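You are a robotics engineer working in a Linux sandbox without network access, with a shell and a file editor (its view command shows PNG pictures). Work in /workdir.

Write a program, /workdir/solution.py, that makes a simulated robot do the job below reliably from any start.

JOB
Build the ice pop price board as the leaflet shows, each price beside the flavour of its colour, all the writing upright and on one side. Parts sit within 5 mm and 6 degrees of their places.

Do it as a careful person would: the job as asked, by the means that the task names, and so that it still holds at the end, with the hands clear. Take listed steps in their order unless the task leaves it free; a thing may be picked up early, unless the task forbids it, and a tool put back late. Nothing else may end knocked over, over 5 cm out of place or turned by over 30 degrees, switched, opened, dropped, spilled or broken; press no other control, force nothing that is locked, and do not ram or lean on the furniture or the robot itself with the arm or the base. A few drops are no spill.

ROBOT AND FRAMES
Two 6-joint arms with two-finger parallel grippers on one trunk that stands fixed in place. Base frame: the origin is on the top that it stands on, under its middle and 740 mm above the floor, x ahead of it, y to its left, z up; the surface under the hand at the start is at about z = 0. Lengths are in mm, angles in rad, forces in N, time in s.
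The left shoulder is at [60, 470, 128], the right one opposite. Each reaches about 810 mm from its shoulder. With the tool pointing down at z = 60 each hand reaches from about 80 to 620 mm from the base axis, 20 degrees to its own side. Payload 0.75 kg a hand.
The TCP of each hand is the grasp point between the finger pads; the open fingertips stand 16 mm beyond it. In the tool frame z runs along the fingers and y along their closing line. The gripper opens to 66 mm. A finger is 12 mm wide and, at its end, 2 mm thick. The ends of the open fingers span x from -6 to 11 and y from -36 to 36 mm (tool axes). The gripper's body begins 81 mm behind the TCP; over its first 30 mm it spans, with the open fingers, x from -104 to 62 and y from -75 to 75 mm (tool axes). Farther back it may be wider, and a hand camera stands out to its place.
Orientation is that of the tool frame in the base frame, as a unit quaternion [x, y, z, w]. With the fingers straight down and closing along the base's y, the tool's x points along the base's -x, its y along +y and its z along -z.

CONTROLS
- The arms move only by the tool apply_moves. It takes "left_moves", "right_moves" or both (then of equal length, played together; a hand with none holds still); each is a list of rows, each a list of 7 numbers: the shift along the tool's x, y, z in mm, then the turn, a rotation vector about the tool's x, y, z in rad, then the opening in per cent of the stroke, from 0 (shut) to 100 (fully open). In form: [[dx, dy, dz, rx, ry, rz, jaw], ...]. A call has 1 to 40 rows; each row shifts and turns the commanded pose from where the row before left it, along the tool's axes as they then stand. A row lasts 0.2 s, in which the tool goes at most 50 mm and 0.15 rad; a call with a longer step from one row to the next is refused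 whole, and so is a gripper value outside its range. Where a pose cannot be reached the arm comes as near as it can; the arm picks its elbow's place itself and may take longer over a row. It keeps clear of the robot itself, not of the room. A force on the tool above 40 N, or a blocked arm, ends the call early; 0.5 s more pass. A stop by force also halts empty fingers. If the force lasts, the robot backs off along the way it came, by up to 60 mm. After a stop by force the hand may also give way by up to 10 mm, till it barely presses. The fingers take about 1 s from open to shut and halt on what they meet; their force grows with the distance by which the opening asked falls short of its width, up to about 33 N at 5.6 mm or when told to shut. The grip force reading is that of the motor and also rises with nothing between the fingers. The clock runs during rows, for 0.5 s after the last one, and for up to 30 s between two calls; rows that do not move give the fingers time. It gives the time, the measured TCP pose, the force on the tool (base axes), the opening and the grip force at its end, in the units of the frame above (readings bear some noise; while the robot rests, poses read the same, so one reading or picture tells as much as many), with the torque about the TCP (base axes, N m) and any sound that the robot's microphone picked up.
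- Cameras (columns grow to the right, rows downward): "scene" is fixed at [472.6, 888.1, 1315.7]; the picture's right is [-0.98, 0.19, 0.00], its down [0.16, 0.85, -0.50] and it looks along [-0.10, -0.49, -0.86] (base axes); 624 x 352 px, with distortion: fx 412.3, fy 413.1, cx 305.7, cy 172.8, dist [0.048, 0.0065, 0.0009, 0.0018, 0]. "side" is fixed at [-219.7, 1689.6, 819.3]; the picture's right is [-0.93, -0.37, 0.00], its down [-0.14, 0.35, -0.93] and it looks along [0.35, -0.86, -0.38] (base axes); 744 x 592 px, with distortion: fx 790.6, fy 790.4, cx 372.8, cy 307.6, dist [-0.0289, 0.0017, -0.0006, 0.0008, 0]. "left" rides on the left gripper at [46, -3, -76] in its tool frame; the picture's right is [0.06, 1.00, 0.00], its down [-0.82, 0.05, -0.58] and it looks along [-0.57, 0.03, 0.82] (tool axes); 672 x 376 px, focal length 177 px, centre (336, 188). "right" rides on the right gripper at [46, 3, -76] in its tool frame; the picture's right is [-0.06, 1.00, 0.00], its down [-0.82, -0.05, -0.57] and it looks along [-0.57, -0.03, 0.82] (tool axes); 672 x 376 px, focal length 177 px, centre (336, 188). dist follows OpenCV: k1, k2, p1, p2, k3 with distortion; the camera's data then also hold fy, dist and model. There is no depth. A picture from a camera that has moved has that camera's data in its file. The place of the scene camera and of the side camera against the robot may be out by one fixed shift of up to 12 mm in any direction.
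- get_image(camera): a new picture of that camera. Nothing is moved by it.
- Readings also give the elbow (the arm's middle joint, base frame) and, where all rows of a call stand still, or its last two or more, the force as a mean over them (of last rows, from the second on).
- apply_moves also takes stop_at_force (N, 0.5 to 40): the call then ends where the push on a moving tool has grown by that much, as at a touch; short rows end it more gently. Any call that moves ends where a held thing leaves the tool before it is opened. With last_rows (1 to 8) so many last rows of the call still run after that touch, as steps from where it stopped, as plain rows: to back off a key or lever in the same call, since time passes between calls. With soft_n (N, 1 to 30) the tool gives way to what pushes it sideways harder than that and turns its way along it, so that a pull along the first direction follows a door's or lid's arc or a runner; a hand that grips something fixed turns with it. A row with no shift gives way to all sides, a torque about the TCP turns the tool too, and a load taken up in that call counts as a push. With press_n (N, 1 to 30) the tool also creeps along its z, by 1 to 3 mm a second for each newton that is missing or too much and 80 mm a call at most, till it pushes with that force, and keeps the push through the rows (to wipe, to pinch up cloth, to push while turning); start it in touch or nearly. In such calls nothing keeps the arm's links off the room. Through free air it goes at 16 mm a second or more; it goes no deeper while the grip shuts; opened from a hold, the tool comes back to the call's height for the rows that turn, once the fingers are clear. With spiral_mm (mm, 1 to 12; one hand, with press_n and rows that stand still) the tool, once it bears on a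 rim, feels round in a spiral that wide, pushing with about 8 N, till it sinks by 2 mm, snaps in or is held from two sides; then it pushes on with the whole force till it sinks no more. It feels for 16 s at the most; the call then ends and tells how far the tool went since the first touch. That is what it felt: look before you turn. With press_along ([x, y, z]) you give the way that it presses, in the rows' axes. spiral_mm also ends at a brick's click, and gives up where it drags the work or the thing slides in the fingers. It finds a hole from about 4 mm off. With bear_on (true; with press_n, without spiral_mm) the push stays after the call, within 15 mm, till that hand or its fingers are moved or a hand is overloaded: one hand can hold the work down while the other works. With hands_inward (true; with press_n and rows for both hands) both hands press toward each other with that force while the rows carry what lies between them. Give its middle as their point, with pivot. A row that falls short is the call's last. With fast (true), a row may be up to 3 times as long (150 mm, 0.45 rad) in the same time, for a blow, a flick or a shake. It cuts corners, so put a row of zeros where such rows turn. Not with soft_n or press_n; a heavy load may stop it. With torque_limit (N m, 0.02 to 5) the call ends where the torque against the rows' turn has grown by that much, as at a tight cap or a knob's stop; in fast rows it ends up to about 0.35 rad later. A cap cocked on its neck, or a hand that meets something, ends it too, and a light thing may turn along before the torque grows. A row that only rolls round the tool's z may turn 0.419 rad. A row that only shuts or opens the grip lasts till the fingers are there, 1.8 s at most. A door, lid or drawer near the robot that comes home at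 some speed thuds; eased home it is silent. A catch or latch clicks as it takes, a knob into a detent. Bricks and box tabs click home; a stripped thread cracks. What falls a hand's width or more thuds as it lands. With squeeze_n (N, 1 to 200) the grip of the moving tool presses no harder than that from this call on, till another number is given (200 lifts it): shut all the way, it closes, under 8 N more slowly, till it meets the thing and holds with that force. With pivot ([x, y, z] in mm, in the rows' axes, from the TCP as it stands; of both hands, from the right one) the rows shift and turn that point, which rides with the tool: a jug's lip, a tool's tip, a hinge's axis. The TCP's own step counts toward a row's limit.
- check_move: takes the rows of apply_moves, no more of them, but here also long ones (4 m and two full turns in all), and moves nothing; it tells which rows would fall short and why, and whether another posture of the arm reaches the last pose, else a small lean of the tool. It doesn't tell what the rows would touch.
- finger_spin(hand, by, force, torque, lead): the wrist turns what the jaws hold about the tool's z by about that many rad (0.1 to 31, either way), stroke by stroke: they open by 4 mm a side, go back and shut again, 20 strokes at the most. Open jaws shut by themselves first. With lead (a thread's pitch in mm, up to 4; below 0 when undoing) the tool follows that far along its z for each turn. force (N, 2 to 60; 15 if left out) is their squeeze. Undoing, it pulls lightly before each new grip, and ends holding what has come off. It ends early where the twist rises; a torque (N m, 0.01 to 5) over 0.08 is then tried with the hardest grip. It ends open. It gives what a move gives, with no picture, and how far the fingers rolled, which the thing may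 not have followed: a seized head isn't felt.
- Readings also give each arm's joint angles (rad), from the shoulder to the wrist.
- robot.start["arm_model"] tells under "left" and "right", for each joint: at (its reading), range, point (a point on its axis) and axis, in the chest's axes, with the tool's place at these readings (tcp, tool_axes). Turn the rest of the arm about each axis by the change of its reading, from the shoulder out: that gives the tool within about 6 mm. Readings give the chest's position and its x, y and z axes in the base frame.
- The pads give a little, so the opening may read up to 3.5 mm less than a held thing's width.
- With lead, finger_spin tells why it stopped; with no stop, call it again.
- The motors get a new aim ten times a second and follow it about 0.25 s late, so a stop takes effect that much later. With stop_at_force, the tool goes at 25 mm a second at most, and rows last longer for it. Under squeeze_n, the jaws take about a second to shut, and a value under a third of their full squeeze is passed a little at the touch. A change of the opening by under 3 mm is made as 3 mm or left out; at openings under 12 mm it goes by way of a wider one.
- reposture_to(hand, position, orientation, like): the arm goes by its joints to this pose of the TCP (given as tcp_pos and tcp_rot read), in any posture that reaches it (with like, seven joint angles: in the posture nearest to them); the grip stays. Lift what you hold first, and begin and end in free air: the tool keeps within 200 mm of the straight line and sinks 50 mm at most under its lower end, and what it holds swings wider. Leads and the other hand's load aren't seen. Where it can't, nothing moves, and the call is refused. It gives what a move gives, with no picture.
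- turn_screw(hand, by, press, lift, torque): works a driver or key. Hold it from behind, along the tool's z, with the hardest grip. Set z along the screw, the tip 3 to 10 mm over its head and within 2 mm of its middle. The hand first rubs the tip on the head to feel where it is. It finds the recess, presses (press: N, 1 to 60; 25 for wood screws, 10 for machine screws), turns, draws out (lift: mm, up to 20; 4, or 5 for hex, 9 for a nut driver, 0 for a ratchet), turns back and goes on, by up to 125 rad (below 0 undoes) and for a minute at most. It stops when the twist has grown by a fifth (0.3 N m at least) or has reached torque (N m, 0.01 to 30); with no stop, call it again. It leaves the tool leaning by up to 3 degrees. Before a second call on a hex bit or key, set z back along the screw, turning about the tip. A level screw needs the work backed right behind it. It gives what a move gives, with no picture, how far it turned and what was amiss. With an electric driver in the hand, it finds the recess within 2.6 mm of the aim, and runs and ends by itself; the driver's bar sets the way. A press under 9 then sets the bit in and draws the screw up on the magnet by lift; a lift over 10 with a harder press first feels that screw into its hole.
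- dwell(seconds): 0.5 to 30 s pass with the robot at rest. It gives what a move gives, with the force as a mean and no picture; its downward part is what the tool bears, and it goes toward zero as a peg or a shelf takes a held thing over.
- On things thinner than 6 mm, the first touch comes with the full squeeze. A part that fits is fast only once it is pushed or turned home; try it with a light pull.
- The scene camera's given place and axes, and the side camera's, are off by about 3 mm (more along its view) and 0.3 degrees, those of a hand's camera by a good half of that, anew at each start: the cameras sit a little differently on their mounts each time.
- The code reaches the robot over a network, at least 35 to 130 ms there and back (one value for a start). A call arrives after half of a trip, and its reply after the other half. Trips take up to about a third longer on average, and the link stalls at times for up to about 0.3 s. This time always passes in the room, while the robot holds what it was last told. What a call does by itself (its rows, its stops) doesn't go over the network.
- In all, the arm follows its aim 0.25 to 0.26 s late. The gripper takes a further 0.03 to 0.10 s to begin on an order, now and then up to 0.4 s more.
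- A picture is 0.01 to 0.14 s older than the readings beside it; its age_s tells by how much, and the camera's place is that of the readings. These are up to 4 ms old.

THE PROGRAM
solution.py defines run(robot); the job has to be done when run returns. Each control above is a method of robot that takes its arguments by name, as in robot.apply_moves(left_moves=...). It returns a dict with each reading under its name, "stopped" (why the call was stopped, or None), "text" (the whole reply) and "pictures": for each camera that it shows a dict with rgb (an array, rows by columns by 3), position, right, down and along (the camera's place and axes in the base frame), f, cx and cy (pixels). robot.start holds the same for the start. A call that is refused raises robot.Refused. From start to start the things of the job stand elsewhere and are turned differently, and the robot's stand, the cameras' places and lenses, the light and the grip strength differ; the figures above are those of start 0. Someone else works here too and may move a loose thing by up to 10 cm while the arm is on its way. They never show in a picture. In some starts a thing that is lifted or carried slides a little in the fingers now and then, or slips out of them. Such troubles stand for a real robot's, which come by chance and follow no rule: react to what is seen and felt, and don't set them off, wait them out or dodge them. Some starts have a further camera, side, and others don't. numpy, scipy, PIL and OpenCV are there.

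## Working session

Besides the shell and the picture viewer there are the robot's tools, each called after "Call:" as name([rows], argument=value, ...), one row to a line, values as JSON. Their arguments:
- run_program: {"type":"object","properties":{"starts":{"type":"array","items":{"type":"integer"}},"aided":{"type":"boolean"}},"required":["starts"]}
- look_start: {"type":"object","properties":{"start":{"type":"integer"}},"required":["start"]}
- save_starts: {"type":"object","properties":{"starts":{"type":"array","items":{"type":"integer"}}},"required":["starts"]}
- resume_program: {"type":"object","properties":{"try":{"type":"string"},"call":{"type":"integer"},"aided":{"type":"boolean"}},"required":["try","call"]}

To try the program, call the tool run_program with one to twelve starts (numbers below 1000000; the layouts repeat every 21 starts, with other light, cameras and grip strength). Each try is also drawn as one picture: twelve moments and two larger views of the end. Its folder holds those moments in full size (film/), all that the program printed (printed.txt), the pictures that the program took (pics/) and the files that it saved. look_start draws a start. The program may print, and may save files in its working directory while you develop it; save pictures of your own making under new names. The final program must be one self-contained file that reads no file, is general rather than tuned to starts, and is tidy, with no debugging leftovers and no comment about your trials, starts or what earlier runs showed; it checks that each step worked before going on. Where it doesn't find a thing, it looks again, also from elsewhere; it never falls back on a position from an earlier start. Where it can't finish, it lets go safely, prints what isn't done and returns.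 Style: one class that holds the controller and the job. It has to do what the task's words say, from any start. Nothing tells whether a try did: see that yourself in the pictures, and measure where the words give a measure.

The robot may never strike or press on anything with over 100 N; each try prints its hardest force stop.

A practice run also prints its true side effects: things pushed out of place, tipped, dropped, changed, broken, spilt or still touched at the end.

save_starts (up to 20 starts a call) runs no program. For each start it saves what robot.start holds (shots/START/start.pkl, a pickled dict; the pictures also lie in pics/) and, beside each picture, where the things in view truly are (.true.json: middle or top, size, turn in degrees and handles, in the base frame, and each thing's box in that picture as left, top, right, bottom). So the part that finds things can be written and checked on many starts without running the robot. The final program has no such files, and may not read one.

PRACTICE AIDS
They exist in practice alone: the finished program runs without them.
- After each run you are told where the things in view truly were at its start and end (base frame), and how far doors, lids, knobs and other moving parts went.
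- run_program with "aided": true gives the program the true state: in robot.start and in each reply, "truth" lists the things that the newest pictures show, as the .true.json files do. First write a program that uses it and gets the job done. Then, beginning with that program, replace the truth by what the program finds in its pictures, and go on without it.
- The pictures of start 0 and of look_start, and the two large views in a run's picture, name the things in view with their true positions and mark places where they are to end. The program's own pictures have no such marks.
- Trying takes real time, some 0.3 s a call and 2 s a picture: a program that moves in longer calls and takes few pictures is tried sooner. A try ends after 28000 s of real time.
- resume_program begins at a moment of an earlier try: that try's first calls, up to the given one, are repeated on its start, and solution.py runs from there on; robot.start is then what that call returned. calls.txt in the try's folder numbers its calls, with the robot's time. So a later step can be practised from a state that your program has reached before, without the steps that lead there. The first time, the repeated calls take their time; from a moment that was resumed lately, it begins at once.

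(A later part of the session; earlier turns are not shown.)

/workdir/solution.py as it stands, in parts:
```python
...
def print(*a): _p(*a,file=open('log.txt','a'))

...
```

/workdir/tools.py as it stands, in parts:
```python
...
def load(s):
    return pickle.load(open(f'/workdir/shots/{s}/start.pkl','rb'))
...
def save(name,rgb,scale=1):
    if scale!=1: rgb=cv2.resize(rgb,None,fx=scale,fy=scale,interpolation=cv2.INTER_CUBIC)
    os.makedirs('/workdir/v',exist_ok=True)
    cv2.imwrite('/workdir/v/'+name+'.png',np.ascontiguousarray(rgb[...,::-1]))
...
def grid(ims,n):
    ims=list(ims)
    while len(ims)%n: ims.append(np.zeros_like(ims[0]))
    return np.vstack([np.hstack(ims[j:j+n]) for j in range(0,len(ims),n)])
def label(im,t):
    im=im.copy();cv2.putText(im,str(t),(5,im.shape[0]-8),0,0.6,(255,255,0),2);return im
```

View /workdir/v/plan.png

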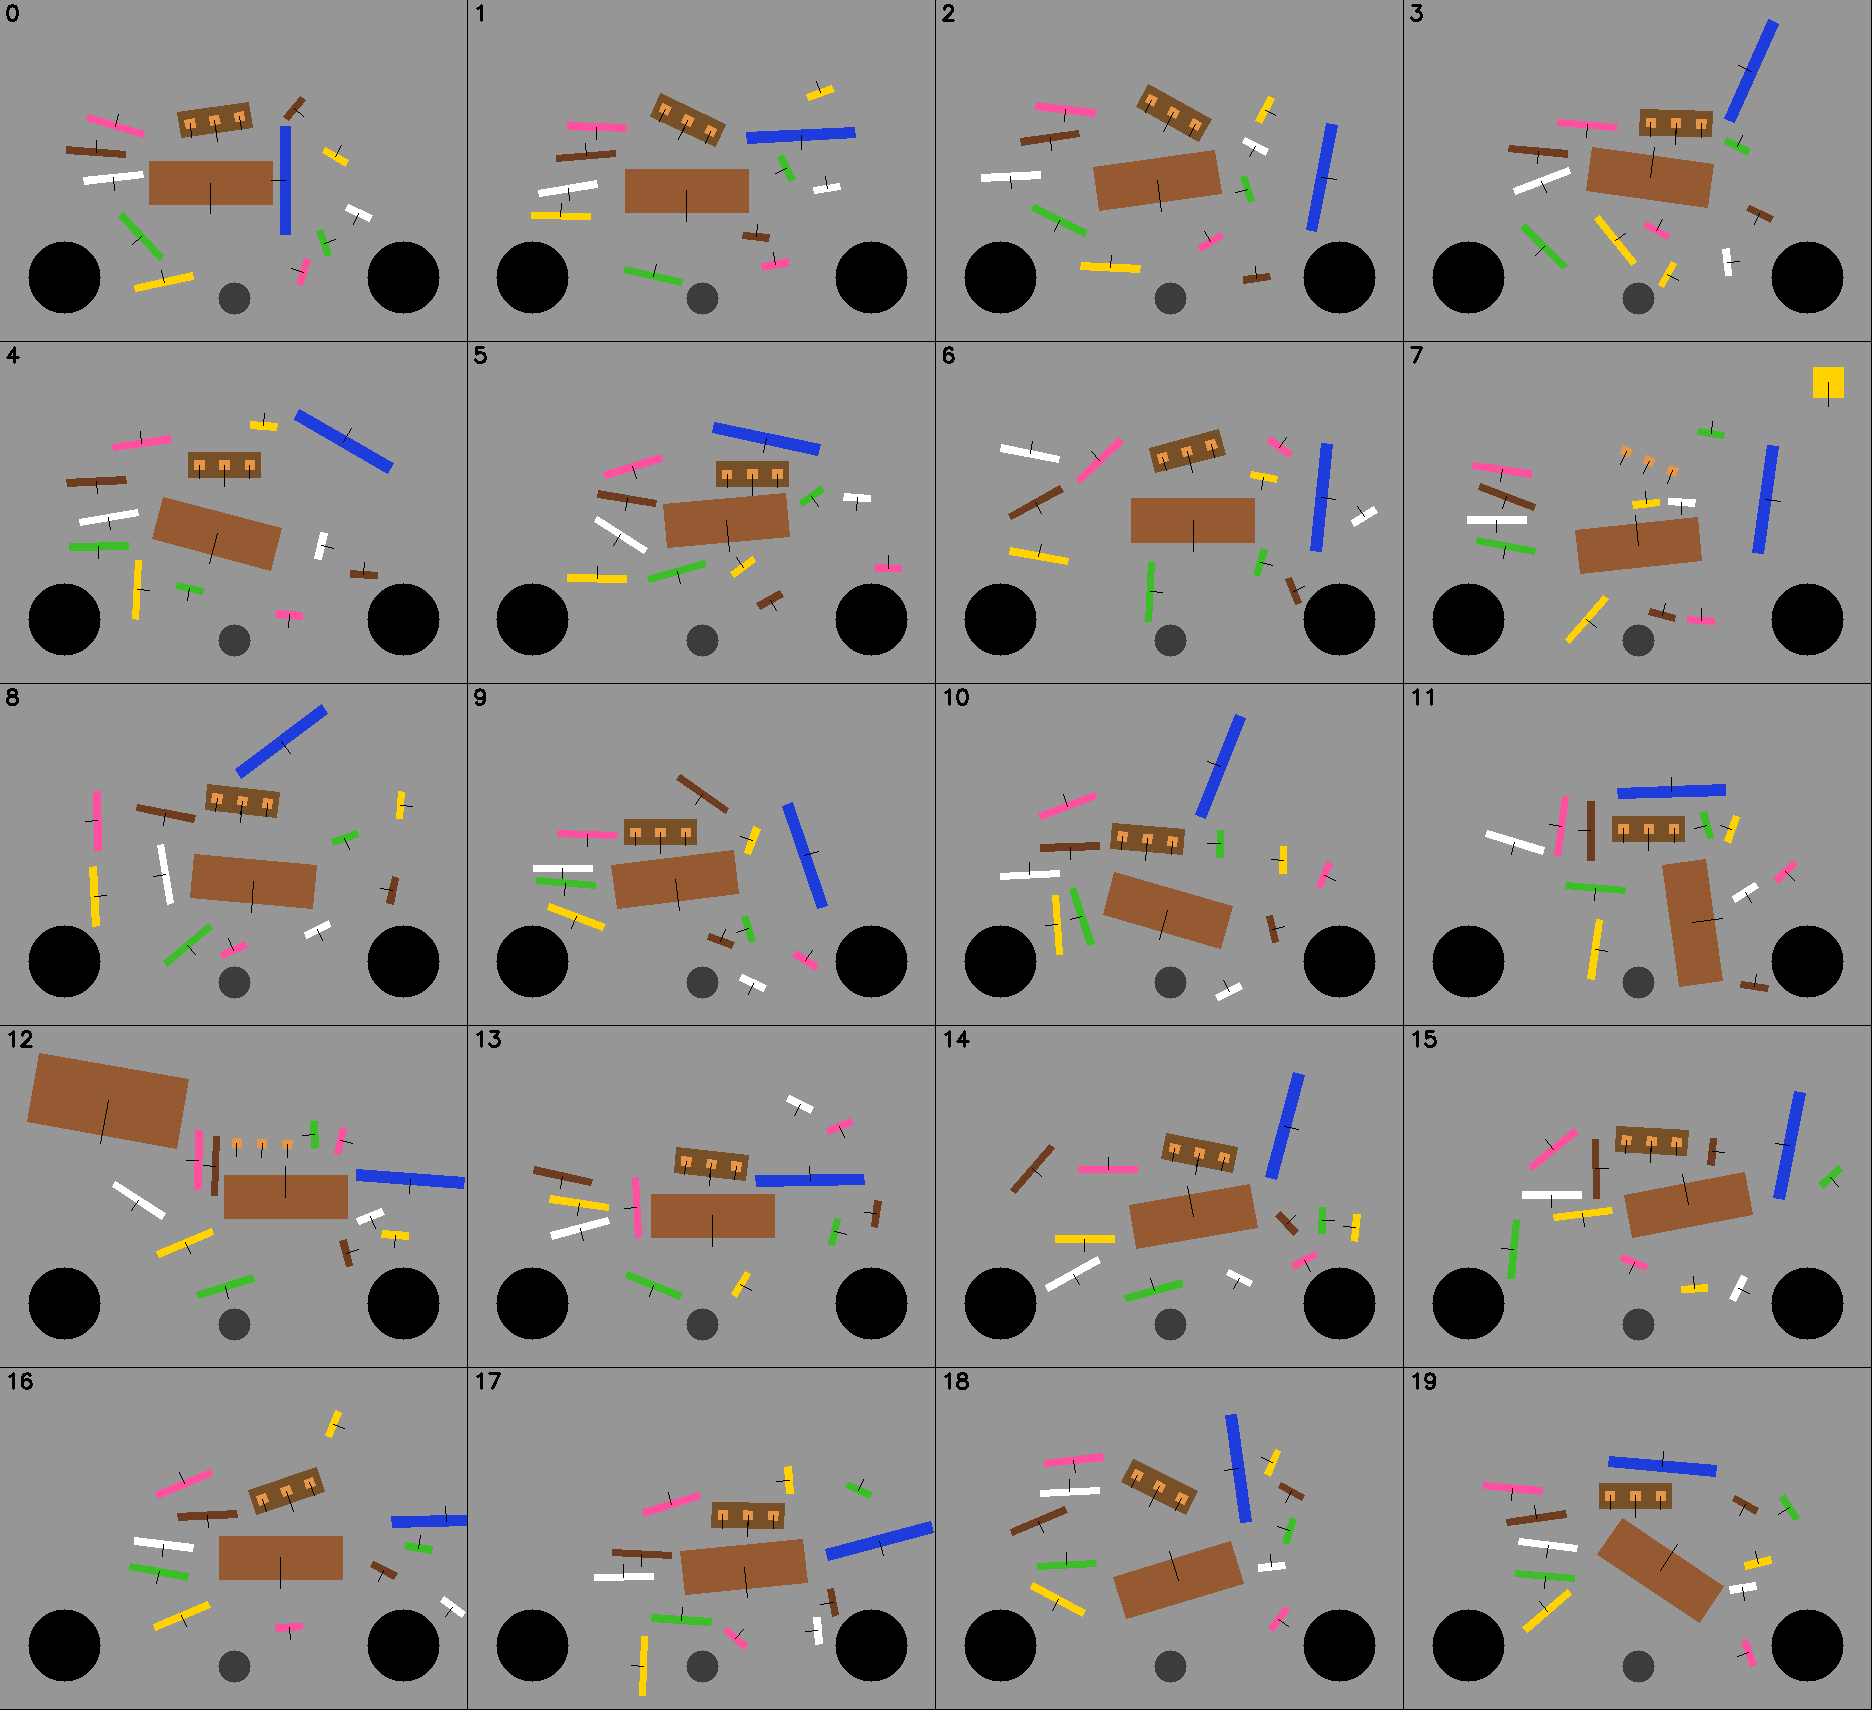

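View /workdir/start0/pics/000_side.png

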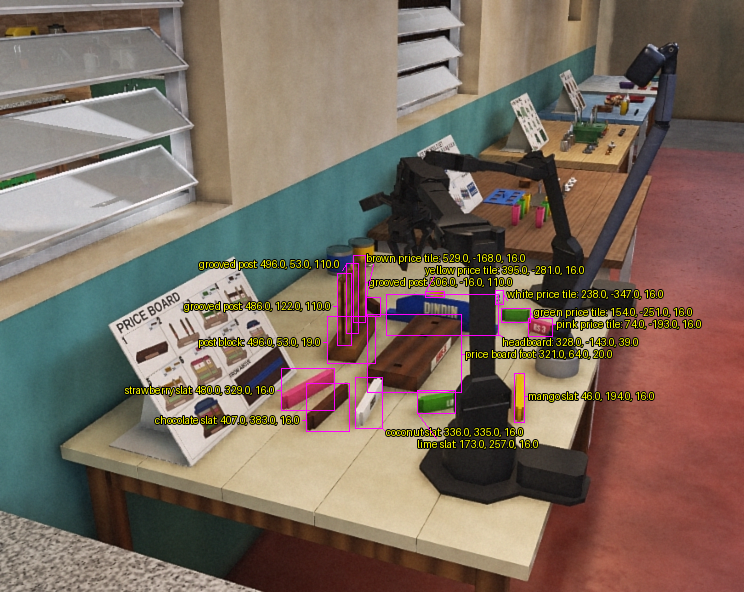

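```bash
cd /workdir && cat a4.py | head -80; cat a5.py | head -60; ls runs runs/004_start1 runs/004_start1/pics; tail -60 runs/004_start1/printed.txt | cut -c1-400
```

```text
from tools import *
from vis0 import *
from scipy.optimize import least_squares
np.set_printoptions(precision=1,suppress=True,linewidth=200)
F,OB,D=pickle.load(open('fits2.pkl','rb'))
def frames(h,q):
    R=Rz(q[0]);ax=[R[:,2],R[:,1],R[:,1]];s=SH[h];R=R@Ry(q[1]);e=s+R@[60,0,300];R=R@Ry(q[2]);w=e+R@[0,0,L2];ax.append(R[:,2]);R=R@Rz(q[3]);ax.append(R[:,1]);R=R@Ry(q[4]);ax.append(R[:,2]);R=R@Rz(q[5])
    return np.array(ax),np.array([s,s,e,w,w,w]),R
def torque(h,q):
    ax,pt,R=frames(h,q);s,e,w=pt[1],pt[2],pt[3]
    ms=[(.8,s+.7*(e-s),2),(.85,e+.55*(w-e),3),(.95,w+R@[-8,0,75],6)]
    t=np.zeros(6)
    for m,p,n in ms:
        for j in range(n):t[j]+=np.cross(p-pt[j],[0,0,-9.81*m])@ax[j]/1000
    return t
def err(A,B):
    E=inv(A)@B;return np.r_[E[:3,3],Rot.from_matrix(E[:3,:3]).as_rotvec()*300]
for run in('003_start1','003_start4','003_start18'):
  for h in('left','right'):
    G=[f for f in F if f['run']==run and f['hand']==h and 'cal' in f['kind']]
    mount=inv(G[0]['H0'])@G[0]['C0'];tq=[torque(h,f['q']) for f in G]
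    print(run,h,len(G),'mount',mount[:3,3],np.degrees(Rot.from_matrix(CAM[h][:3,:3].T@mount[:3,:3]).as_rotvec()).round(2))
    L=pickle.load(open(f'runs/{run}/log.pkl','rb'))
    sg=[np.tanh((f['q']-ik(h,f['cmd']))/.003) for f in G]
    for name,use in(('off',[0,0,0,0]),('+sag',[1,0,0,0]),('+tool',[1,1,0,0]),('+base',[1,1,1,0]),('+back',[1,1,1,1])):
        pr=np.r_[[.05]*6,np.array([.02]*6)*(use[0]+1e-6),[1.5]*3,[.003]*3,np.r_[[3]*3,[.05]*3]*(use[1]+1e-6),[1,1,.01],np.r_[[2,.01,.01]]*(use[2]+1e-6),np.array([.01]*6)*(use[3]+1e-6)]
        def res(x):
            x=x*pr
            B=T(rv([x[28],x[29],x[26]]),[x[24],x[25],x[27]]);B=T(np.eye(3),[300,0,0])@B@T(np.eye(3),[-300,0,0])
            return np.array([err(B@fk(h,f['q']+x[:6]+x[6:12]*t+x[30:36]*s_)@twist(x[18:24])@mount@twist(x[12:18]),f['C']) for f,t,s_ in zip(G,tq,sg)])
        r=least_squares(lambda x:np.r_[res(x).ravel()/.7,x],np.zeros(len(pr)),loss='soft_l1');x=r.x*pr
        print('  %-6s'%name,np.sqrt((res(r.x)**2).mean(0)),'off',x[:6]*1000,'sag',x[6:12]*1000,'mt',x[12:15],x[15:18]*1000, *(['tool',x[18:21],x[21:24]*1000] if use[1] else []),*(['base',x[27],x[28:30]*1000] if use[2] else []),*(['back',x[30:]*1000] if use[3] else []))
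from tools import *
from vis0 import *
exec(open('e3.py').read().split('def run')[0])
def true(h,r):
    c=CAL[h];B=T(np.eye(3),[300,0,0])@tw(c['base'])@T(np.eye(3),[-300,0,0])
    return B@fk(h,joints(r,h)+np.array(c['off'])/1000)@tw(c['tool'])
L=pickle.load(open('runs/004_start1/log.pkl','rb'))
def grip(g):
    S=[]
    for s in(1,-1):
        S.append(solid([(x,s*(g/2+y),z) for z,xs,ys in((16,(-4,6),(0,2)),(-40,(-24,28),(0,23)),(-54,(-20,24),(0,23))) for x in xs for y in ys]))
        S.append(box((-17,21),(s*g/2,s*(g/2+23)),(-82,-54)))
    S+=[box((-20,26),pm(75),(-104,-81)),box((-20,22),pm(32),(-142,-104)),box((40,62),pm(11),(-98,-73)),box((-104,-58),pm(23),(-135,-80)),box((-62,-20),pm(12),(-140,-118)),box(pm(24),pm(28),(-225,-142))]
    return S
ims=[]
for i in(20,29,33,38,43,46):
    r=L[i-1];p=L[i]['pictures']['right'];C=true('right',r)@inv(pose(r,'right'))@campose(p);H=true('left',r)
    k=4;im=cv2.resize((255*(p['rgb']/255.)**.5).astype(np.uint8),None,fx=k,fy=k,interpolation=cv2.INTER_CUBIC)
    for _,E in grip(r['left_finger_gap']):
        for a,b in (proj(xf(inv(C)@H,E))+.5)*k: cv2.line(im,tuple(a.astype(int)),tuple(b.astype(int)),(255,0,0),1)
    ims.append(im[:230*k,250*k:410*k])
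save('a',grid(ims,3))
ims=[]
for s,c in((0,'side'),(3,'scene'),(7,'scene'),(13,'scene'),(10,'scene'),(3,'side')):
    p=load(s)['pictures'][c];im=p['rgb'].copy()
    for a,b,r in(((0,0,0),(0,0,50),45),((0,0,50),(-5,0,100),36),((-5,0,100),(-160,0,600),16),((-160,0,600),(-100,0,820),22)):
        for t in np.linspace(0,1,8):
            X=np.array(a)+t*(np.array(b)-a);u=project(p,X)[0];cv2.circle(im,tuple(u.astype(int)),int(r*p['f']/((X-p['position'])@p['along'])),(255,0,0))
    ims.append(cv2.copyMakeBorder(im,0,592-im.shape[0],0,744-im.shape[1],0)[:450,100:])
save('b',grid(ims,3))
runs:
002_start0
003_start1
003_start18
003_start4
004_start1

runs/004_start1:
calls.txt
film
film.png
log.pkl
log.txt
pics
printed.txt
solution.py

runs/004_start1/pics:
000_left.json
000_left.png
000_right.json
000_right.png
000_scene.json
000_scene.png
000_side.json
000_side.png
008_right.json
008_right.png
011_right.json
011_right.png
015_right.json
015_right.png
025_right.json
025_right.png
029_right.json
029_right.png
035_right.json
035_right.png
040_right.json
040_right.png
046_right.json
046_right.png
052_right.json
052_right.png
056_right.json
056_right.png
066_left.json
066_left.png
068_left.json
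068_left.png
071_left.json
071_left.png
073_left.json
073_left.png
075_left.json
075_left.png
079_right.json
079_right.png
081_left.json
081_left.png
084_right.json
084_right.png
087_left.json
087_left.png
088_right.json
088_right.png
090_left.json
090_left.png
091_right.json
091_right.png
097_left.json
097_left.png
099_left.json
099_left.png
101_left.json
101_left.png
111_left.json
111_left.png
117_right.json
117_right.png
122_right.json
122_right.png
125_right.json
125_right.png
128_right.json
128_right.png
133_left.json
133_left.png
135_left.json
135_left.png
139_left.json
139_left.png
140_scene.json
140_scene.png
141_side.json
141_side.png
```

```bash
cd /workdir && cat > t1.py <<'E'
from tools import *
L=pickle.load(open('runs/003_start4/log.pkl','rb'))
ims=[label(list(r['pictures'].values())[0]['rgb'],r['kind']) for r in L if r['pictures']]
print(len(ims))
save('a',grid(ims[:18:2],3))
L=pickle.load(open('runs/004_start1/log.pkl','rb'))
ims=[label(list(r['pictures'].values())[0]['rgb'],r['kind']) for r in L if r['pictures'] and list(r['pictures'])[0] in('left','right')]
save('b',grid([ims[i] for i in (2,10,12,14,15,17,22,24,27)],3))
E
python t1.py
```

```text
110
```

View /workdir/v/a.png

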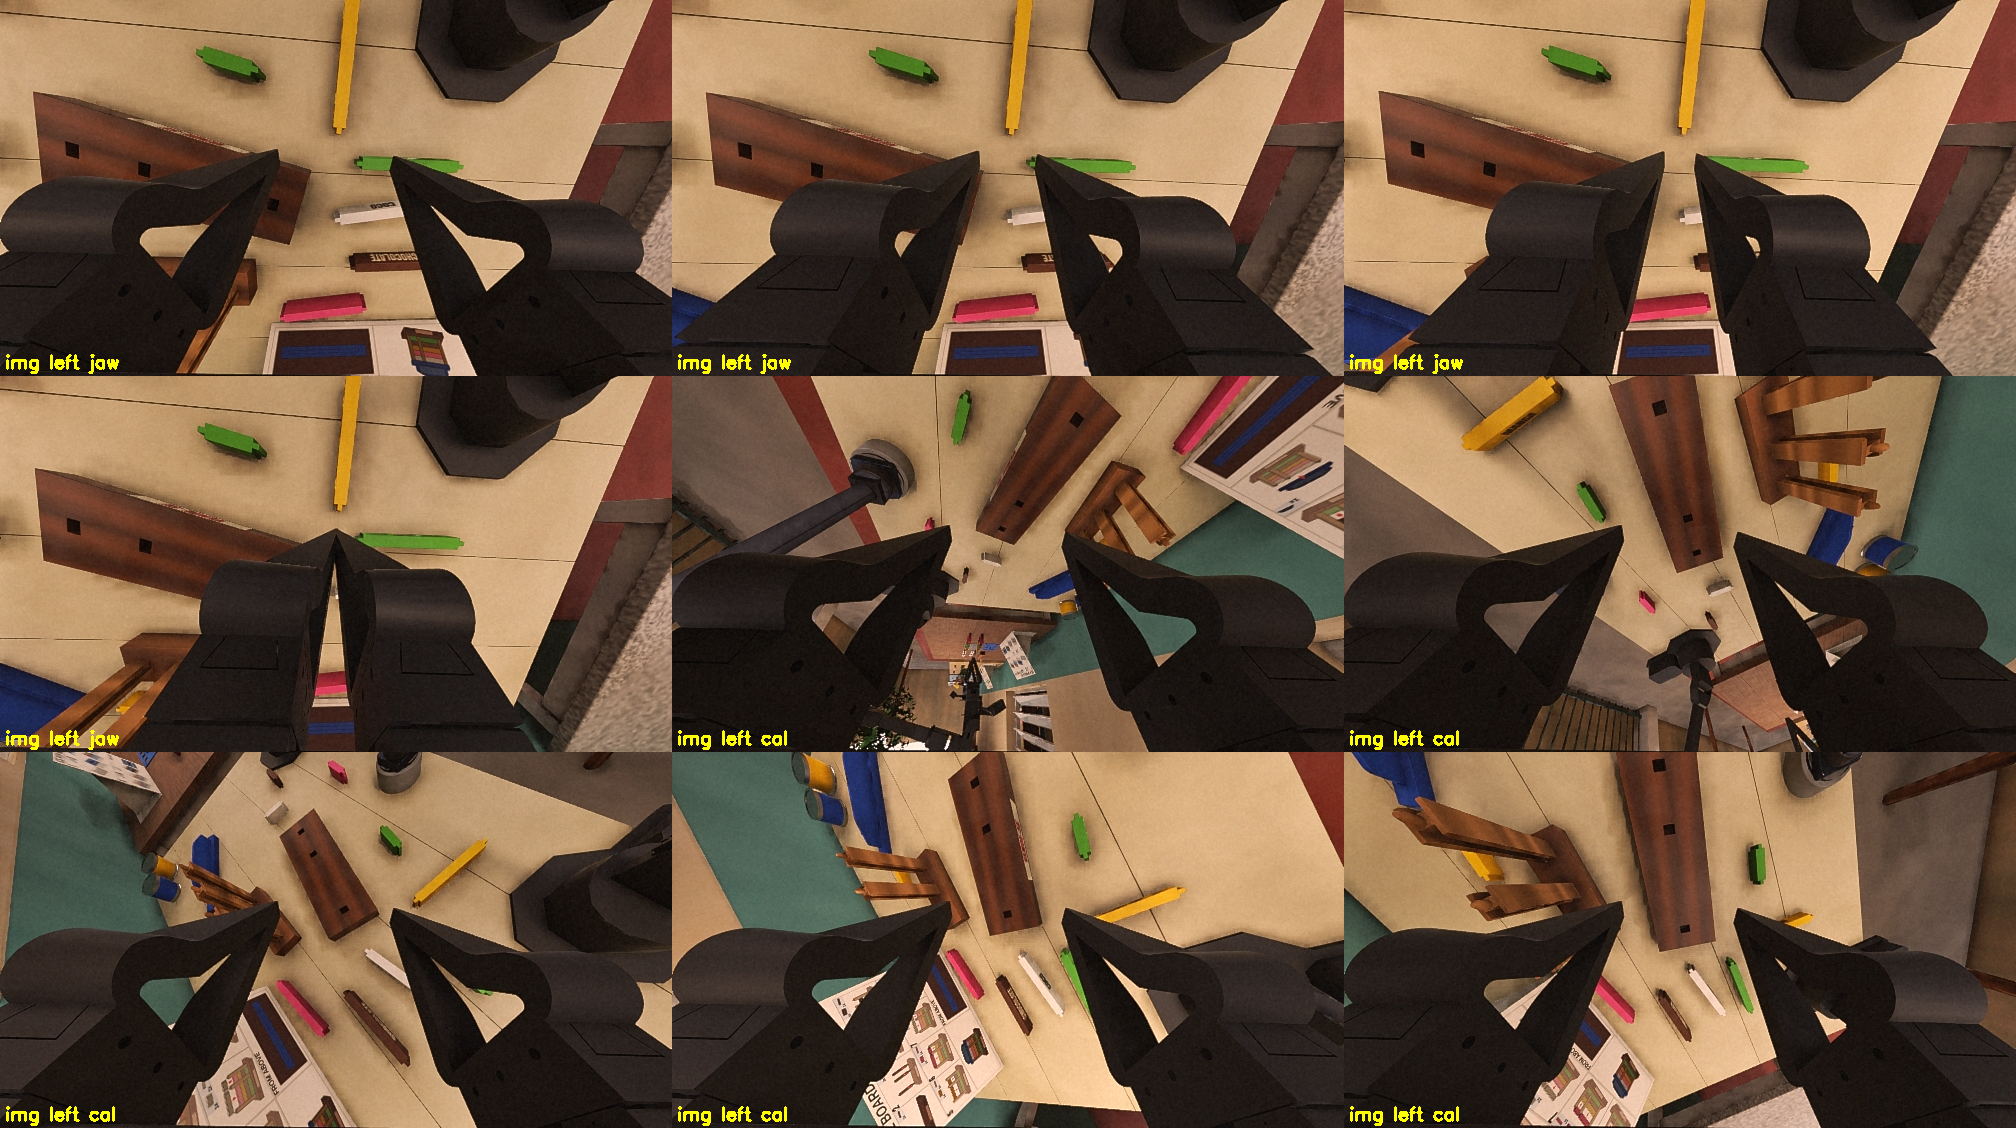

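View /workdir/v/b.png

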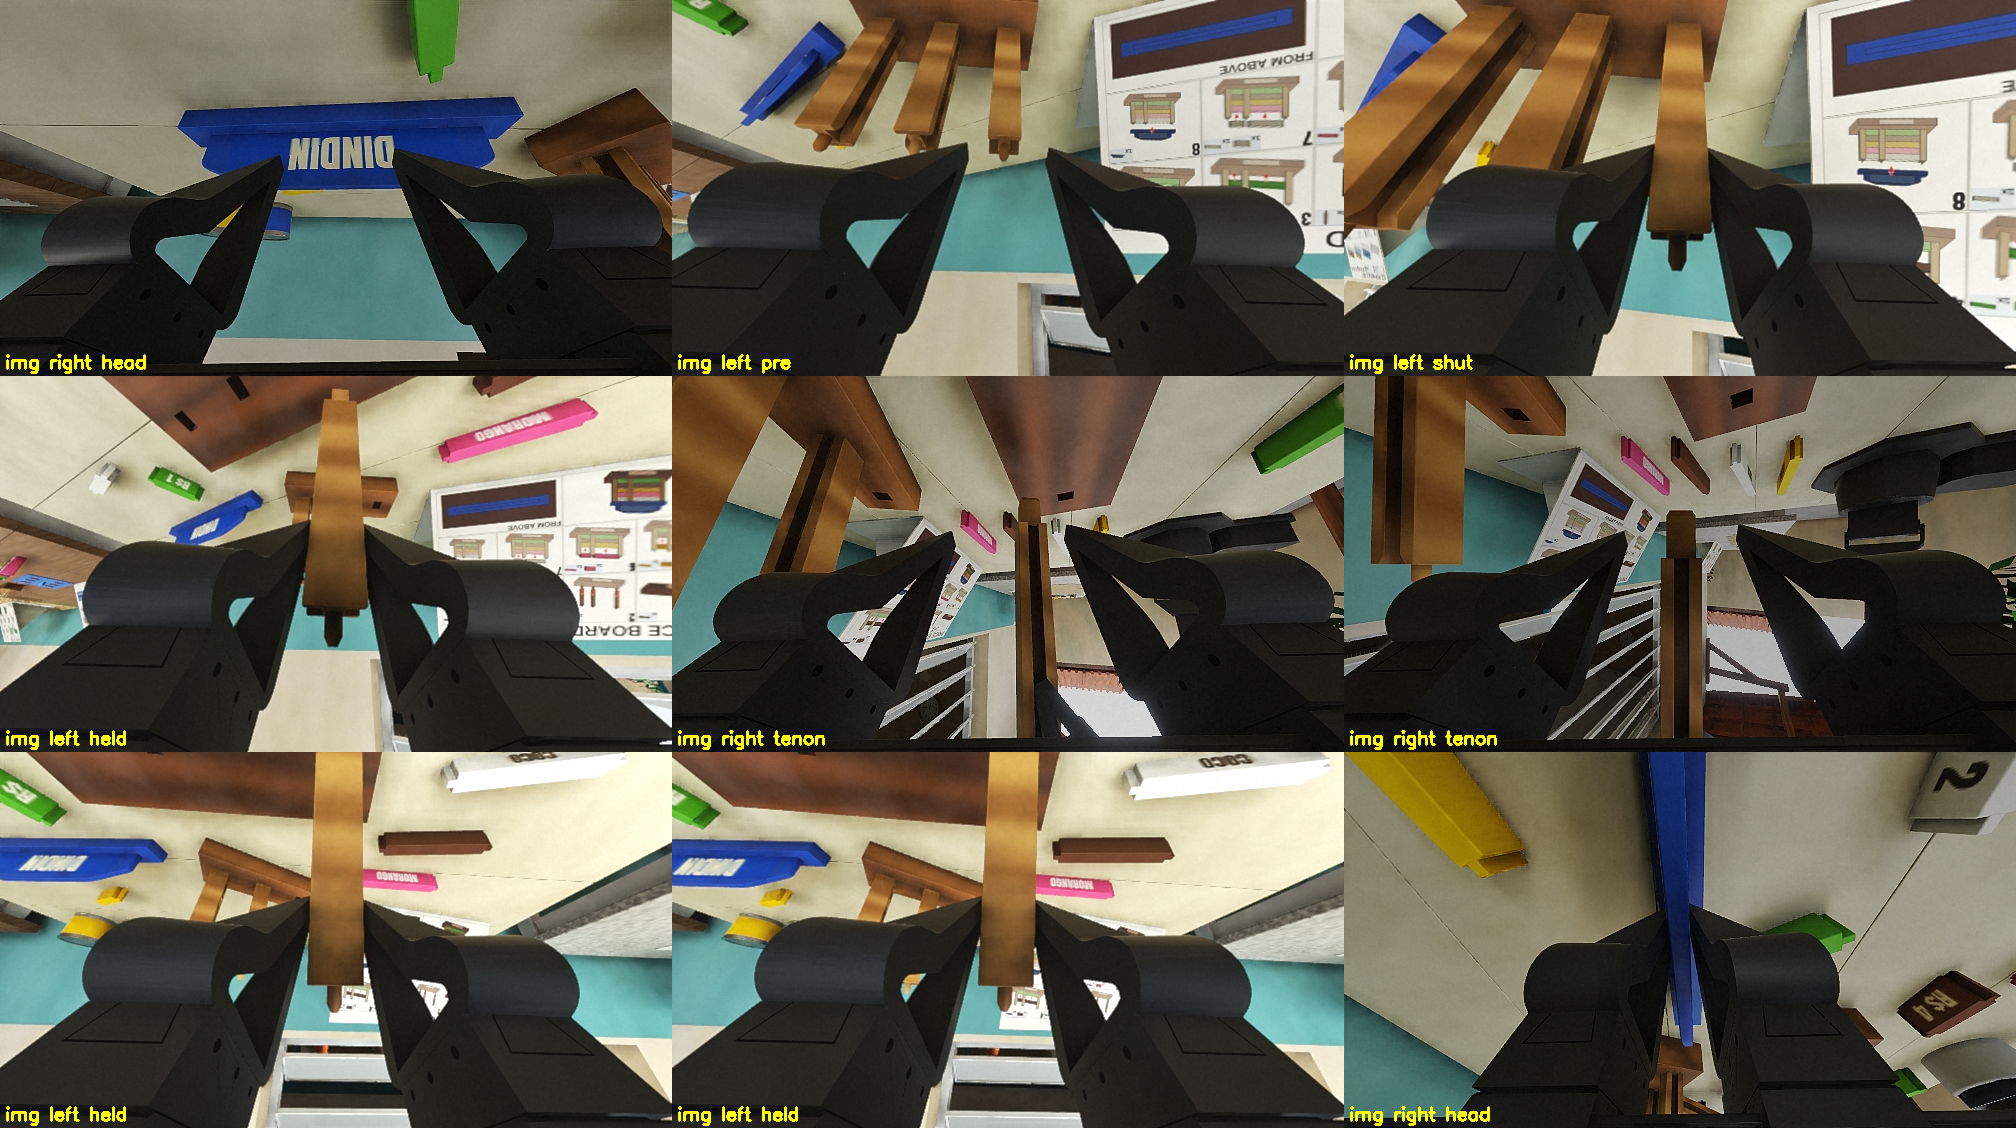

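```bash
cd /workdir && cat > t1.py <<'E'
from tools import *
from lib0 import *
L=pickle.load(open('runs/004_start1/log.pkl','rb'))
r=L[5];print({k:v for k,v in r.items() if k not in('cmd','text')})
for r in L:
    if r['pictures']: print({k:v for k,v in list(r['pictures'].values())[0].items() if k!='rgb'}, [k for k in r]);break
for r in L:
    if r.get('stopped') or r['kind'] in('spiral','rep'): print(r['kind'],r.get('stopped'),'|',r['text'][:330].replace('\n',' / '),r.get('heard'))
print([ (round(a['time'],1),a['kind']) for a in L[:6] if 'time' in a])
E
python t1.py; python a4.py | cut -c1-200 | grep -v back | head -30
```

```text
{'stopped': None, 'time': 11.6, 'left_tcp_pos': [281.0, 297.0, 285.2], 'left_tcp_rot': [0.002, 1.0, 0.007, -0.01], 'left_contact_force': [1.2, -2.1, 2.0], 'left_mean force': [2.12, -2.28, 1.7], 'left_torque': [0.02, 0.04, 0.07], 'left_finger_gap': 66.0, 'left_gripper_force': 0.0, 'left_joint angles': [0.663, -0.229, 0.0, 1.628, 0.002, 1.766, 0.658], 'left_elbow': [52.1, 476.1, 434.1], 'right_tcp_pos': [187.1, -215.0, 293.8], 'right_tcp_rot': [0.858, -0.364, -0.338, -0.131], 'right_contact_force': [2.0, 2.7, 1.1], 'right_mean force': [2.42, 1.94, 1.57], 'right_torque': [-0.07, 0.03, -0.05], 'right_finger_gap': 66.0, 'right_gripper_force': 0.2, 'right_joint angles': [0.623, -0.276, 0.0, 1.819, 0.737, 1.709, -1.653], 'right_elbow': [40.0, -484.0, 433.0], "right joints allow a turn about the tool's z of": [4.712, -1.396], 'chest position': [-0.0, -0.1, 127.9], 'chest axes': [[1.0, 0.0, 0.0], [0.0, 1.0, 0.0], [0.0, 0.0, 1.0]], 'truth': [{'name': 'price board foot', 'centre': [300.0, 42.0, 20.0], 'size': [340.0, 120.0, 40.0], 'yaw': -90.0, 'tilt': 0, 'foot_top_z': [0.0, 40.0]}, {'name': 'grooved post', 'centre': [526.0, 102.0, 110.0], 'size': [26.0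, 24.0, 206.0], 'yaw': -115.0, 'tilt': 0, 'foot_top_z': [7.0, 213.0]}, {'name': 'grooved post', 'centre': [496.0, 39.0, 110.0], 'size': [26.0, 24.0, 206.0], 'yaw': -115.0, 'tilt': 0, 'foot_top_z': [7.0, 213.0]}, {'name': 'grooved post', 'centre': [466.0, -24.0, 110.0], 'size': [26.0, 24.0, 206.0], 'yaw': -115.0, 'tilt': 0, 'foot_top_z': [7.0, 213.0]}, {'name': 'coconut slat', 'centre': [306.0, 372.0, 16.0], 'size': [164.0, 18.0, 32.0], 'yaw': -81.0, 'tilt': 0, 'foot_top_z': [0.0, 32.0]}, {'name': 'white price tile', 'centre': [306.0, -348.0, 16.0], 'size': [74.0, 18.0, 32.0], 'yaw': 99.0, 'tilt': 0, 'foot_top_z': [0.0, 32.0]}, {'name': 'strawberry slat', 'centre': [477.0, 292.0, 16.0], 'size': [164.0, 18.0, 32.0], 'yaw': -92.0, 'tilt': 0, 'foot_top_z': [0.0, 32.0]}, {'name': 'pink price tile', 'centre': [95.0, -204.0, 16.0], 'size': [74.0, 18.0, 32.0], 'yaw': 101.0, 'tilt': 0, 'foot_top_z': [0.0, 32.0]}, {'name': 'mango slat', 'centre': [230.0, 392.0, 16.0], 'size': [164.0, 18.0, 32.0], 'yaw': 89.0, 'tilt': 0, 'foot_top_z': [0.0, 32.0]}, {'name': 'yellow price tile', 'centre': [572.0, -329.0, 16.0], 'size': [74.0, 18.0, 32.0], 'yaw': 109.0, 'tilt': 0, 'foot_top_z': [0.0, 32.0]}, {'name': 'chocolate slat', 'centre': [397.0, 322.0, 16.0], 'size': [164.0, 18.0, 32.0], 'yaw': 95.0, 'tilt': 0, 'foot_top_z': [0.0, 32.0]}, {'name': 'brown price tile', 'centre': [172.0, -150.0, 16.0], 'size': [74.0, 18.0, 32.0], 'yaw': 85.0, 'tilt': 0, 'foot_top_z': [0.0, 32.0]}, {'name': 'lime slat', 'centre': [63.0, 135.0, 16.0], 'size': [164.0, 18.0, 32.0], 'yaw': 77.0, 'tilt': 0, 'foot_top_z': [0.0, 32.0]}, {'name': 'green price tile', 'centre': [363.0, -234.0, 16.0], 'size': [74.0, 18.0, 32.0], 'yaw': -153.0, 'tilt': 0, 'foot_top_z': [0.0, 32.0]}, {'name': 'headboard', 'centre': [454.0, -275.0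, 39.0], 'size': [300.0, 30.0, 78.0], 'yaw': -87.0, 'tilt': 0, 'foot_top_z': [0.0, 78.0]}, {'name': 'post block', 'centre': [496.0, 39.0, 19.0], 'size': [200.0, 70.0, 37.0], 'yaw': -115.0, 'tilt': 0, 'foot_top_z': [0.0, 37.0]}], 'kind': 'move right', 'pictures': {}}
{'position': array([ 245.1, -277. ,  319.3]), 'right': array([-0.7427, -0.6667,  0.0624]), 'down': array([-0.0994,  0.2018,  0.9743]), 'along': array([-0.6623,  0.7174, -0.2161]), 'f': 177.4, 'cx': 336.0, 'cy': 188.0, 'age_s': 0.043} ['stopped', 'text', 'taken', 'truth', 'cmd', 'kind', 'pictures']
rep None | time: 1.2 / left_tcp_pos: [281.4, 296.7, 285.5] / left_tcp_rot: [0.002, 1.0, 0.007, -0.01] / left_contact_force: [2.2, -1.5, 1.6] / left_torque: [-0.04, 0.03, 0.0] / left_finger_gap: 66.0 / left_gripper_force: 0.0 / left_joint angles: [0.663, -0.229, 0.0, 1.627, 0.002, 1.766, 0.66] / left_elbow: [52.1, 476.1, 434.1] / right_tcp_pos: [336.7, -102. None
rep None | time: 3.5 / left_tcp_pos: [281.0, 297.0, 285.2] / left_tcp_rot: [0.002, 1.0, 0.007, -0.01] / left_contact_force: [2.3, -1.8, 0.5] / left_torque: [0.02, 0.06, 0.06] / left_finger_gap: 66.0 / left_gripper_force: 0.1 / left_joint angles: [0.663, -0.229, 0.0, 1.628, 0.002, 1.766, 0.658] / left_elbow: [52.1, 476.1, 434.1] / right_tcp_pos: [281.0, -297 None
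move left stopped in row 5 (left hand): the force on the tool changed by as much as was asked; the commanded pose now lies on the row's line, as far along as the tool got | time: 117.0 / left_tcp_pos: [300.1, 173.9, 198.0] / left_tcp_rot: [-0.035, 0.964, -0.013, 0.264] / left_contact_force: [0.8, -0.2, 0.7] / left_torque: [-0.24, -0.02, -0.01] / left_finger_gap: 25.1 / left_gripper_force: 32.5 / left_joint angles: [1.133, -0.091, 0.0, 1.871, -0.522, 1.162, 1.367] / left_elbow: [74.0, 440.9, 431.9] / right_tcp_pos: [ None
spiral stopped in row 3 (left hand): it sank and bears again, or is held from two sides; the commanded pose is now the measured one | time: 128.0 / left_tcp_pos: [307.9, 174.3, 192.2] / left_tcp_rot: [-0.045, 0.961, -0.02, 0.272] / left_contact_force: [1.0, -1.6, 1.2] / left_mean force: [2.19, -0.5, 8.26] / left_torque: [-0.02, 0.09, 0.07] / left_finger_gap: 25.1 / left_gripper_force: 33.6 / left_joint angles: [1.117, -0.084, 0.0, 1.888, -0.543, 1.124, 1.398] / left_elbow: [74. None
move right stopped in row 13 (right hand): the held thing left the tool; the commanded pose is now the measured one | time: 151.1 / left_tcp_pos: [280.5, 300.3, 279.3] / left_tcp_rot: [-0.045, 0.999, -0.015, 0.012] / left_contact_force: [0.7, -0.6, 0.9] / left_torque: [-0.04, 0.05, -0.01] / left_finger_gap: 43.1 / left_gripper_force: 0.0 / left_joint angles: [0.649, -0.281, 0.0, 1.696, 0.009, 1.688, 0.74] / left_elbow: [39.1, 486.1, 432.9] / right_tcp_pos: [453. thud
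[(1.2, 'rep'), (2.0, 'move left'), (3.5, 'rep'), (4.2, 'move right'), (10.8, 'move right'), (11.6, 'move right')]
003_start1 left 22 mount [ 46.3  -2.6 -75.7] [-0.2  0.   0.1]
  off    [1.5 1.1 0.5 0.6 1.2 0.7] off [ 1.6  2.5 -6.1  9.  15.4 59.8] sag [-0.  0.  0.  0. -0.  0.] mt [-0.1  1.7 -0.3] [-1.4  1.2  1. ]
  +sag   [1.6 1.  0.5 0.5 0.7 0.5] off [ 2.8  3.9 25.4  3.7 15.5 62. ] sag [-0.  -0.3 -7.3 15.7  1.4  4.9] mt [-0.1  1.8 -0.5] [-1.3  1.6  1.3]
  +tool  [1.6 1.  0.5 0.5 0.7 0.5] off [ 2.9  3.9 25.9  3.7 15.4 31.1] sag [-0.  -0.3 -7.4 15.8  1.2  4.8] mt [ 0.   0.4 -0.1] [-0.1 -0.   0.1] tool [-1.   0.1 -1.3] [-2.2 -1.2 31.1]
  +base  [1.1 0.6 0.4 0.5 0.5 0.4] off [-4.2  0.5 -0.9 11.8 10.9 33.6] sag [ 0.  -0.2 -1.   3.4 -1.2 -2.1] mt [-0.   0.2  0.1] [-0.1 -0.1  0.1] tool [-1.1 -0.1 -0.2] [-2.8 -0.5 33.6] base 0.0843787801
003_start1 right 22 mount [ 45.3   2.9 -76.2] [-0.4 -0.2  0. ]
  off    [1.6 1.2 1.  0.7 0.6 0.6] off [-20.6  -5.   -6.9  82.4 -11.6  -1.7] sag [-0.  0. -0.  0.  0. -0.] mt [-1.4 -2.  -6. ] [ 2.9 -0.3  0. ]
  +sag   [1.1 0.8 1.1 0.7 0.7 0.7] off [-24.3  -5.6  71.   86.8  -9.3  -7.7] sag [ -0.   -0.2 -17.2   8.8  -2.1  -6.2] mt [-1.1 -1.8 -6.1] [ 2.3 -0.6 -0.2]
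  +tool  [1.1 0.8 1.1 0.7 0.7 0.7] off [-24.2  -5.6  70.4  86.8  -9.4  -4. ] sag [ -0.   -0.2 -17.    8.8  -2.   -6.2] mt [-0.2 -0.2 -0.9] [ 0.1 -0.1 -0. ] tool [ 4.6 -0.7 -3.2] [ 0.4  2.4 -3.6]
  +base  [0.4 0.4 0.4 0.3 0.3 0.5] off [-14.4  -4.3 -16.4  75.7  -9.1  -6.6] sag [-0.   0.2  1.4  5.4  3.4  1.5] mt [-0.1 -0.2 -0.9] [ 0.1 -0.  -0. ] tool [ 4.4 -0.3 -2.5] [ 1.1  2.4 -6.4] base 1.2538
003_start4 left 22 mount [ 46.3  -2.6 -75.6] [-0.   0.1  0.2]
  off    [0.5 0.6 0.4 0.6 0.6 0.6] off [ -2.7  -0.9  -3.3  20.3  15.2 -15.7] sag [-0.  0. -0.  0.  0.  0.] mt [ 0.3 -1.2 -5.2] [-1.3 -1.  -0.8]
  +sag   [0.5 0.5 0.4 0.4 0.4 0.5] off [ -1.7  -1.5  15.8  16.7  15.1 -14.7] sag [ 0.  -0.1 -4.3 11.3  2.3  0.7] mt [ 0.3 -1.2 -5.3] [-1.2 -0.5 -0.5]
  +tool  [0.5 0.5 0.4 0.4 0.4 0.5] off [-1.7 -1.5 15.9 16.7 15.1 -7.4] sag [ 0.  -0.1 -4.3 11.2  2.3  0.6] mt [ 0.  -0.1 -0.9] [ 0.1  0.  -0. ] tool [ 3.3 -0.  -3.1] [ 0.6 -1.4 -7.4]
  +base  [0.3 0.4 0.2 0.2 0.3 0.4] off [-7.5 -3.3 -4.2 22.7 12.4 -5.8] sag [-0.   0.1  0.2  2.4  1.8 -8.1] mt [ 0.  -0.2 -0.8] [ 0.1  0.  -0. ] tool [ 3.3 -0.1 -2.6] [ 0.3 -0.8 -5.8] base -0.394838805
003_start4 right 22 mount [ 45.4   2.6 -76.1] [-0.3 -0.   0.1]
  off    [0.4 0.3 0.4 0.3 0.4 0.3] off [-5.8 -2.8  1.5  5.7  6.9 47.9] sag [ 0.  0. -0.  0. -0.  0.] mt [-0.4 -2.  -0.5] [-2.2 -2.8 -1.3]
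  +sag   [0.4 0.3 0.4 0.3 0.4 0.3] off [-6.3 -3.  17.6  6.5  7.1 47.1] sag [ 0.  -0.  -3.6  2.1  0.8  1. ] mt [-0.4 -2.  -0.5] [-2.3 -2.8 -1.3]
  +tool  [0.4 0.3 0.4 0.3 0.4 0.3] off [-6.3 -3.  17.8  6.5  7.1 23.7] sag [-0.  -0.  -3.6  2.1  0.8  1.1] mt [-0.1 -0.3 -0.1] [ 0.1 -0.1  0.1] tool [ 1.4 -0.4  0.5] [ 3.3 -2.2 23.8]
  +base  [0.3 0.2 0.3 0.2 0.3 0.2] off [-4.  -3.1 -5.5  3.9  6.9 23. ] sag [0.  0.  1.5 0.6 0.5 2.8] mt [-0.1 -0.4 -0. ] [ 0.1 -0.1  0.1] tool [ 1.4 -0.3  0.7] [ 3.5 -2.3 23. ] base 0.1092698839978072
003_start18 left 22 mount [ 45.9  -2.7 -76.1] [-0.3  0.1  0.2]
  off    [0.6 0.7 0.6 0.4 0.6 0.7] off [ 18.    1.8  -2.3 -28.6  31.   -7.2] sag [-0. -0.  0. -0.  0. -0.] mt [-0.3  1.  -2.6] [ 2.9 -2.4 -1.4]
  +sag   [0.5 0.6 0.5 0.3 0.6 0.6] off [ 17.3   2.  -19.9 -25.   30.9  -7.6] sag [ 0.   0.   4.2 -9.2 -7.2 13.1] mt [-0.4  1.1 -2.8] [ 2.9 -2.7 -1.5]
  +tool  [0.5 0.6 0.6 0.3 0.6 0.6] off [ 17.1   2.  -19.9 -25.   30.6  -3.6] sag [ 0.   0.   4.3 -9.3 -7.6 12.6] mt [-0.1  0.1 -0.5] [-0. -0. -0.] tool [ 0.7 -0.5 -2.4] [ 3.3  2.8 -3.6]
  +base  [0.5 0.6 0.6 0.3 0.6 0.5] off [ 17.4   1.5 -17.5 -25.5  28.5  -2.7] sag [-0.   0.1  4.4 -8.2 -9.7  6.4] mt [-0.1  0.1 -0.4] [-0. -0. -0.] tool [ 0.7 -0.5 -1.7] [ 3.   2.9 -2.7] base 1.1801884
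003_start18 right 22 mount [ 45.2   2.5 -76.5] [-0.3 -0.  -0.1]
  off    [0.4 0.4 0.5 0.4 0.5 0.6] off [  7.    1.4   0.9 -26.8   6.  -11.9] sag [-0. -0.  0. -0.  0. -0.] mt [ 1.3 -1.1 -3.7] [-4.1  2.5  1.1]
  +sag   [0.3 0.4 0.3 0.4 0.4 0.4] off [  7.9   0.9 -35.3 -28.2   6.1 -10.3] sag [ 0.   0.2  8.4 -4.2 -3.5 16.2] mt [ 1.2 -1.2 -3.7] [-4.1  2.6  1.2]
  +tool  [0.3 0.4 0.3 0.4 0.4 0.4] off [  8.    0.9 -35.4 -28.3   6.1  -5.3] sag [ 0.   0.2  8.4 -4.3 -3.7 15.8] mt [ 0.3 -0.1 -0.7] [ 0.   0.1 -0. ] tool [ 2.2  1.3 -2.1] [-2.6 -4.4 -5.4]
  +base  [0.3 0.3 0.3 0.4 0.4 0.5] off [  6.1   1.  -21.6 -26.    5.3  -5. ] sag [-0.   0.2  5.6 -2.5 -4.3 11. ] mt [ 0.3 -0.2 -0.6] [ 0.1  0.1 -0. ] tool [ 2.2  1.2 -1.8] [-2.7 -4.3 -5.1] base 0.6446
```

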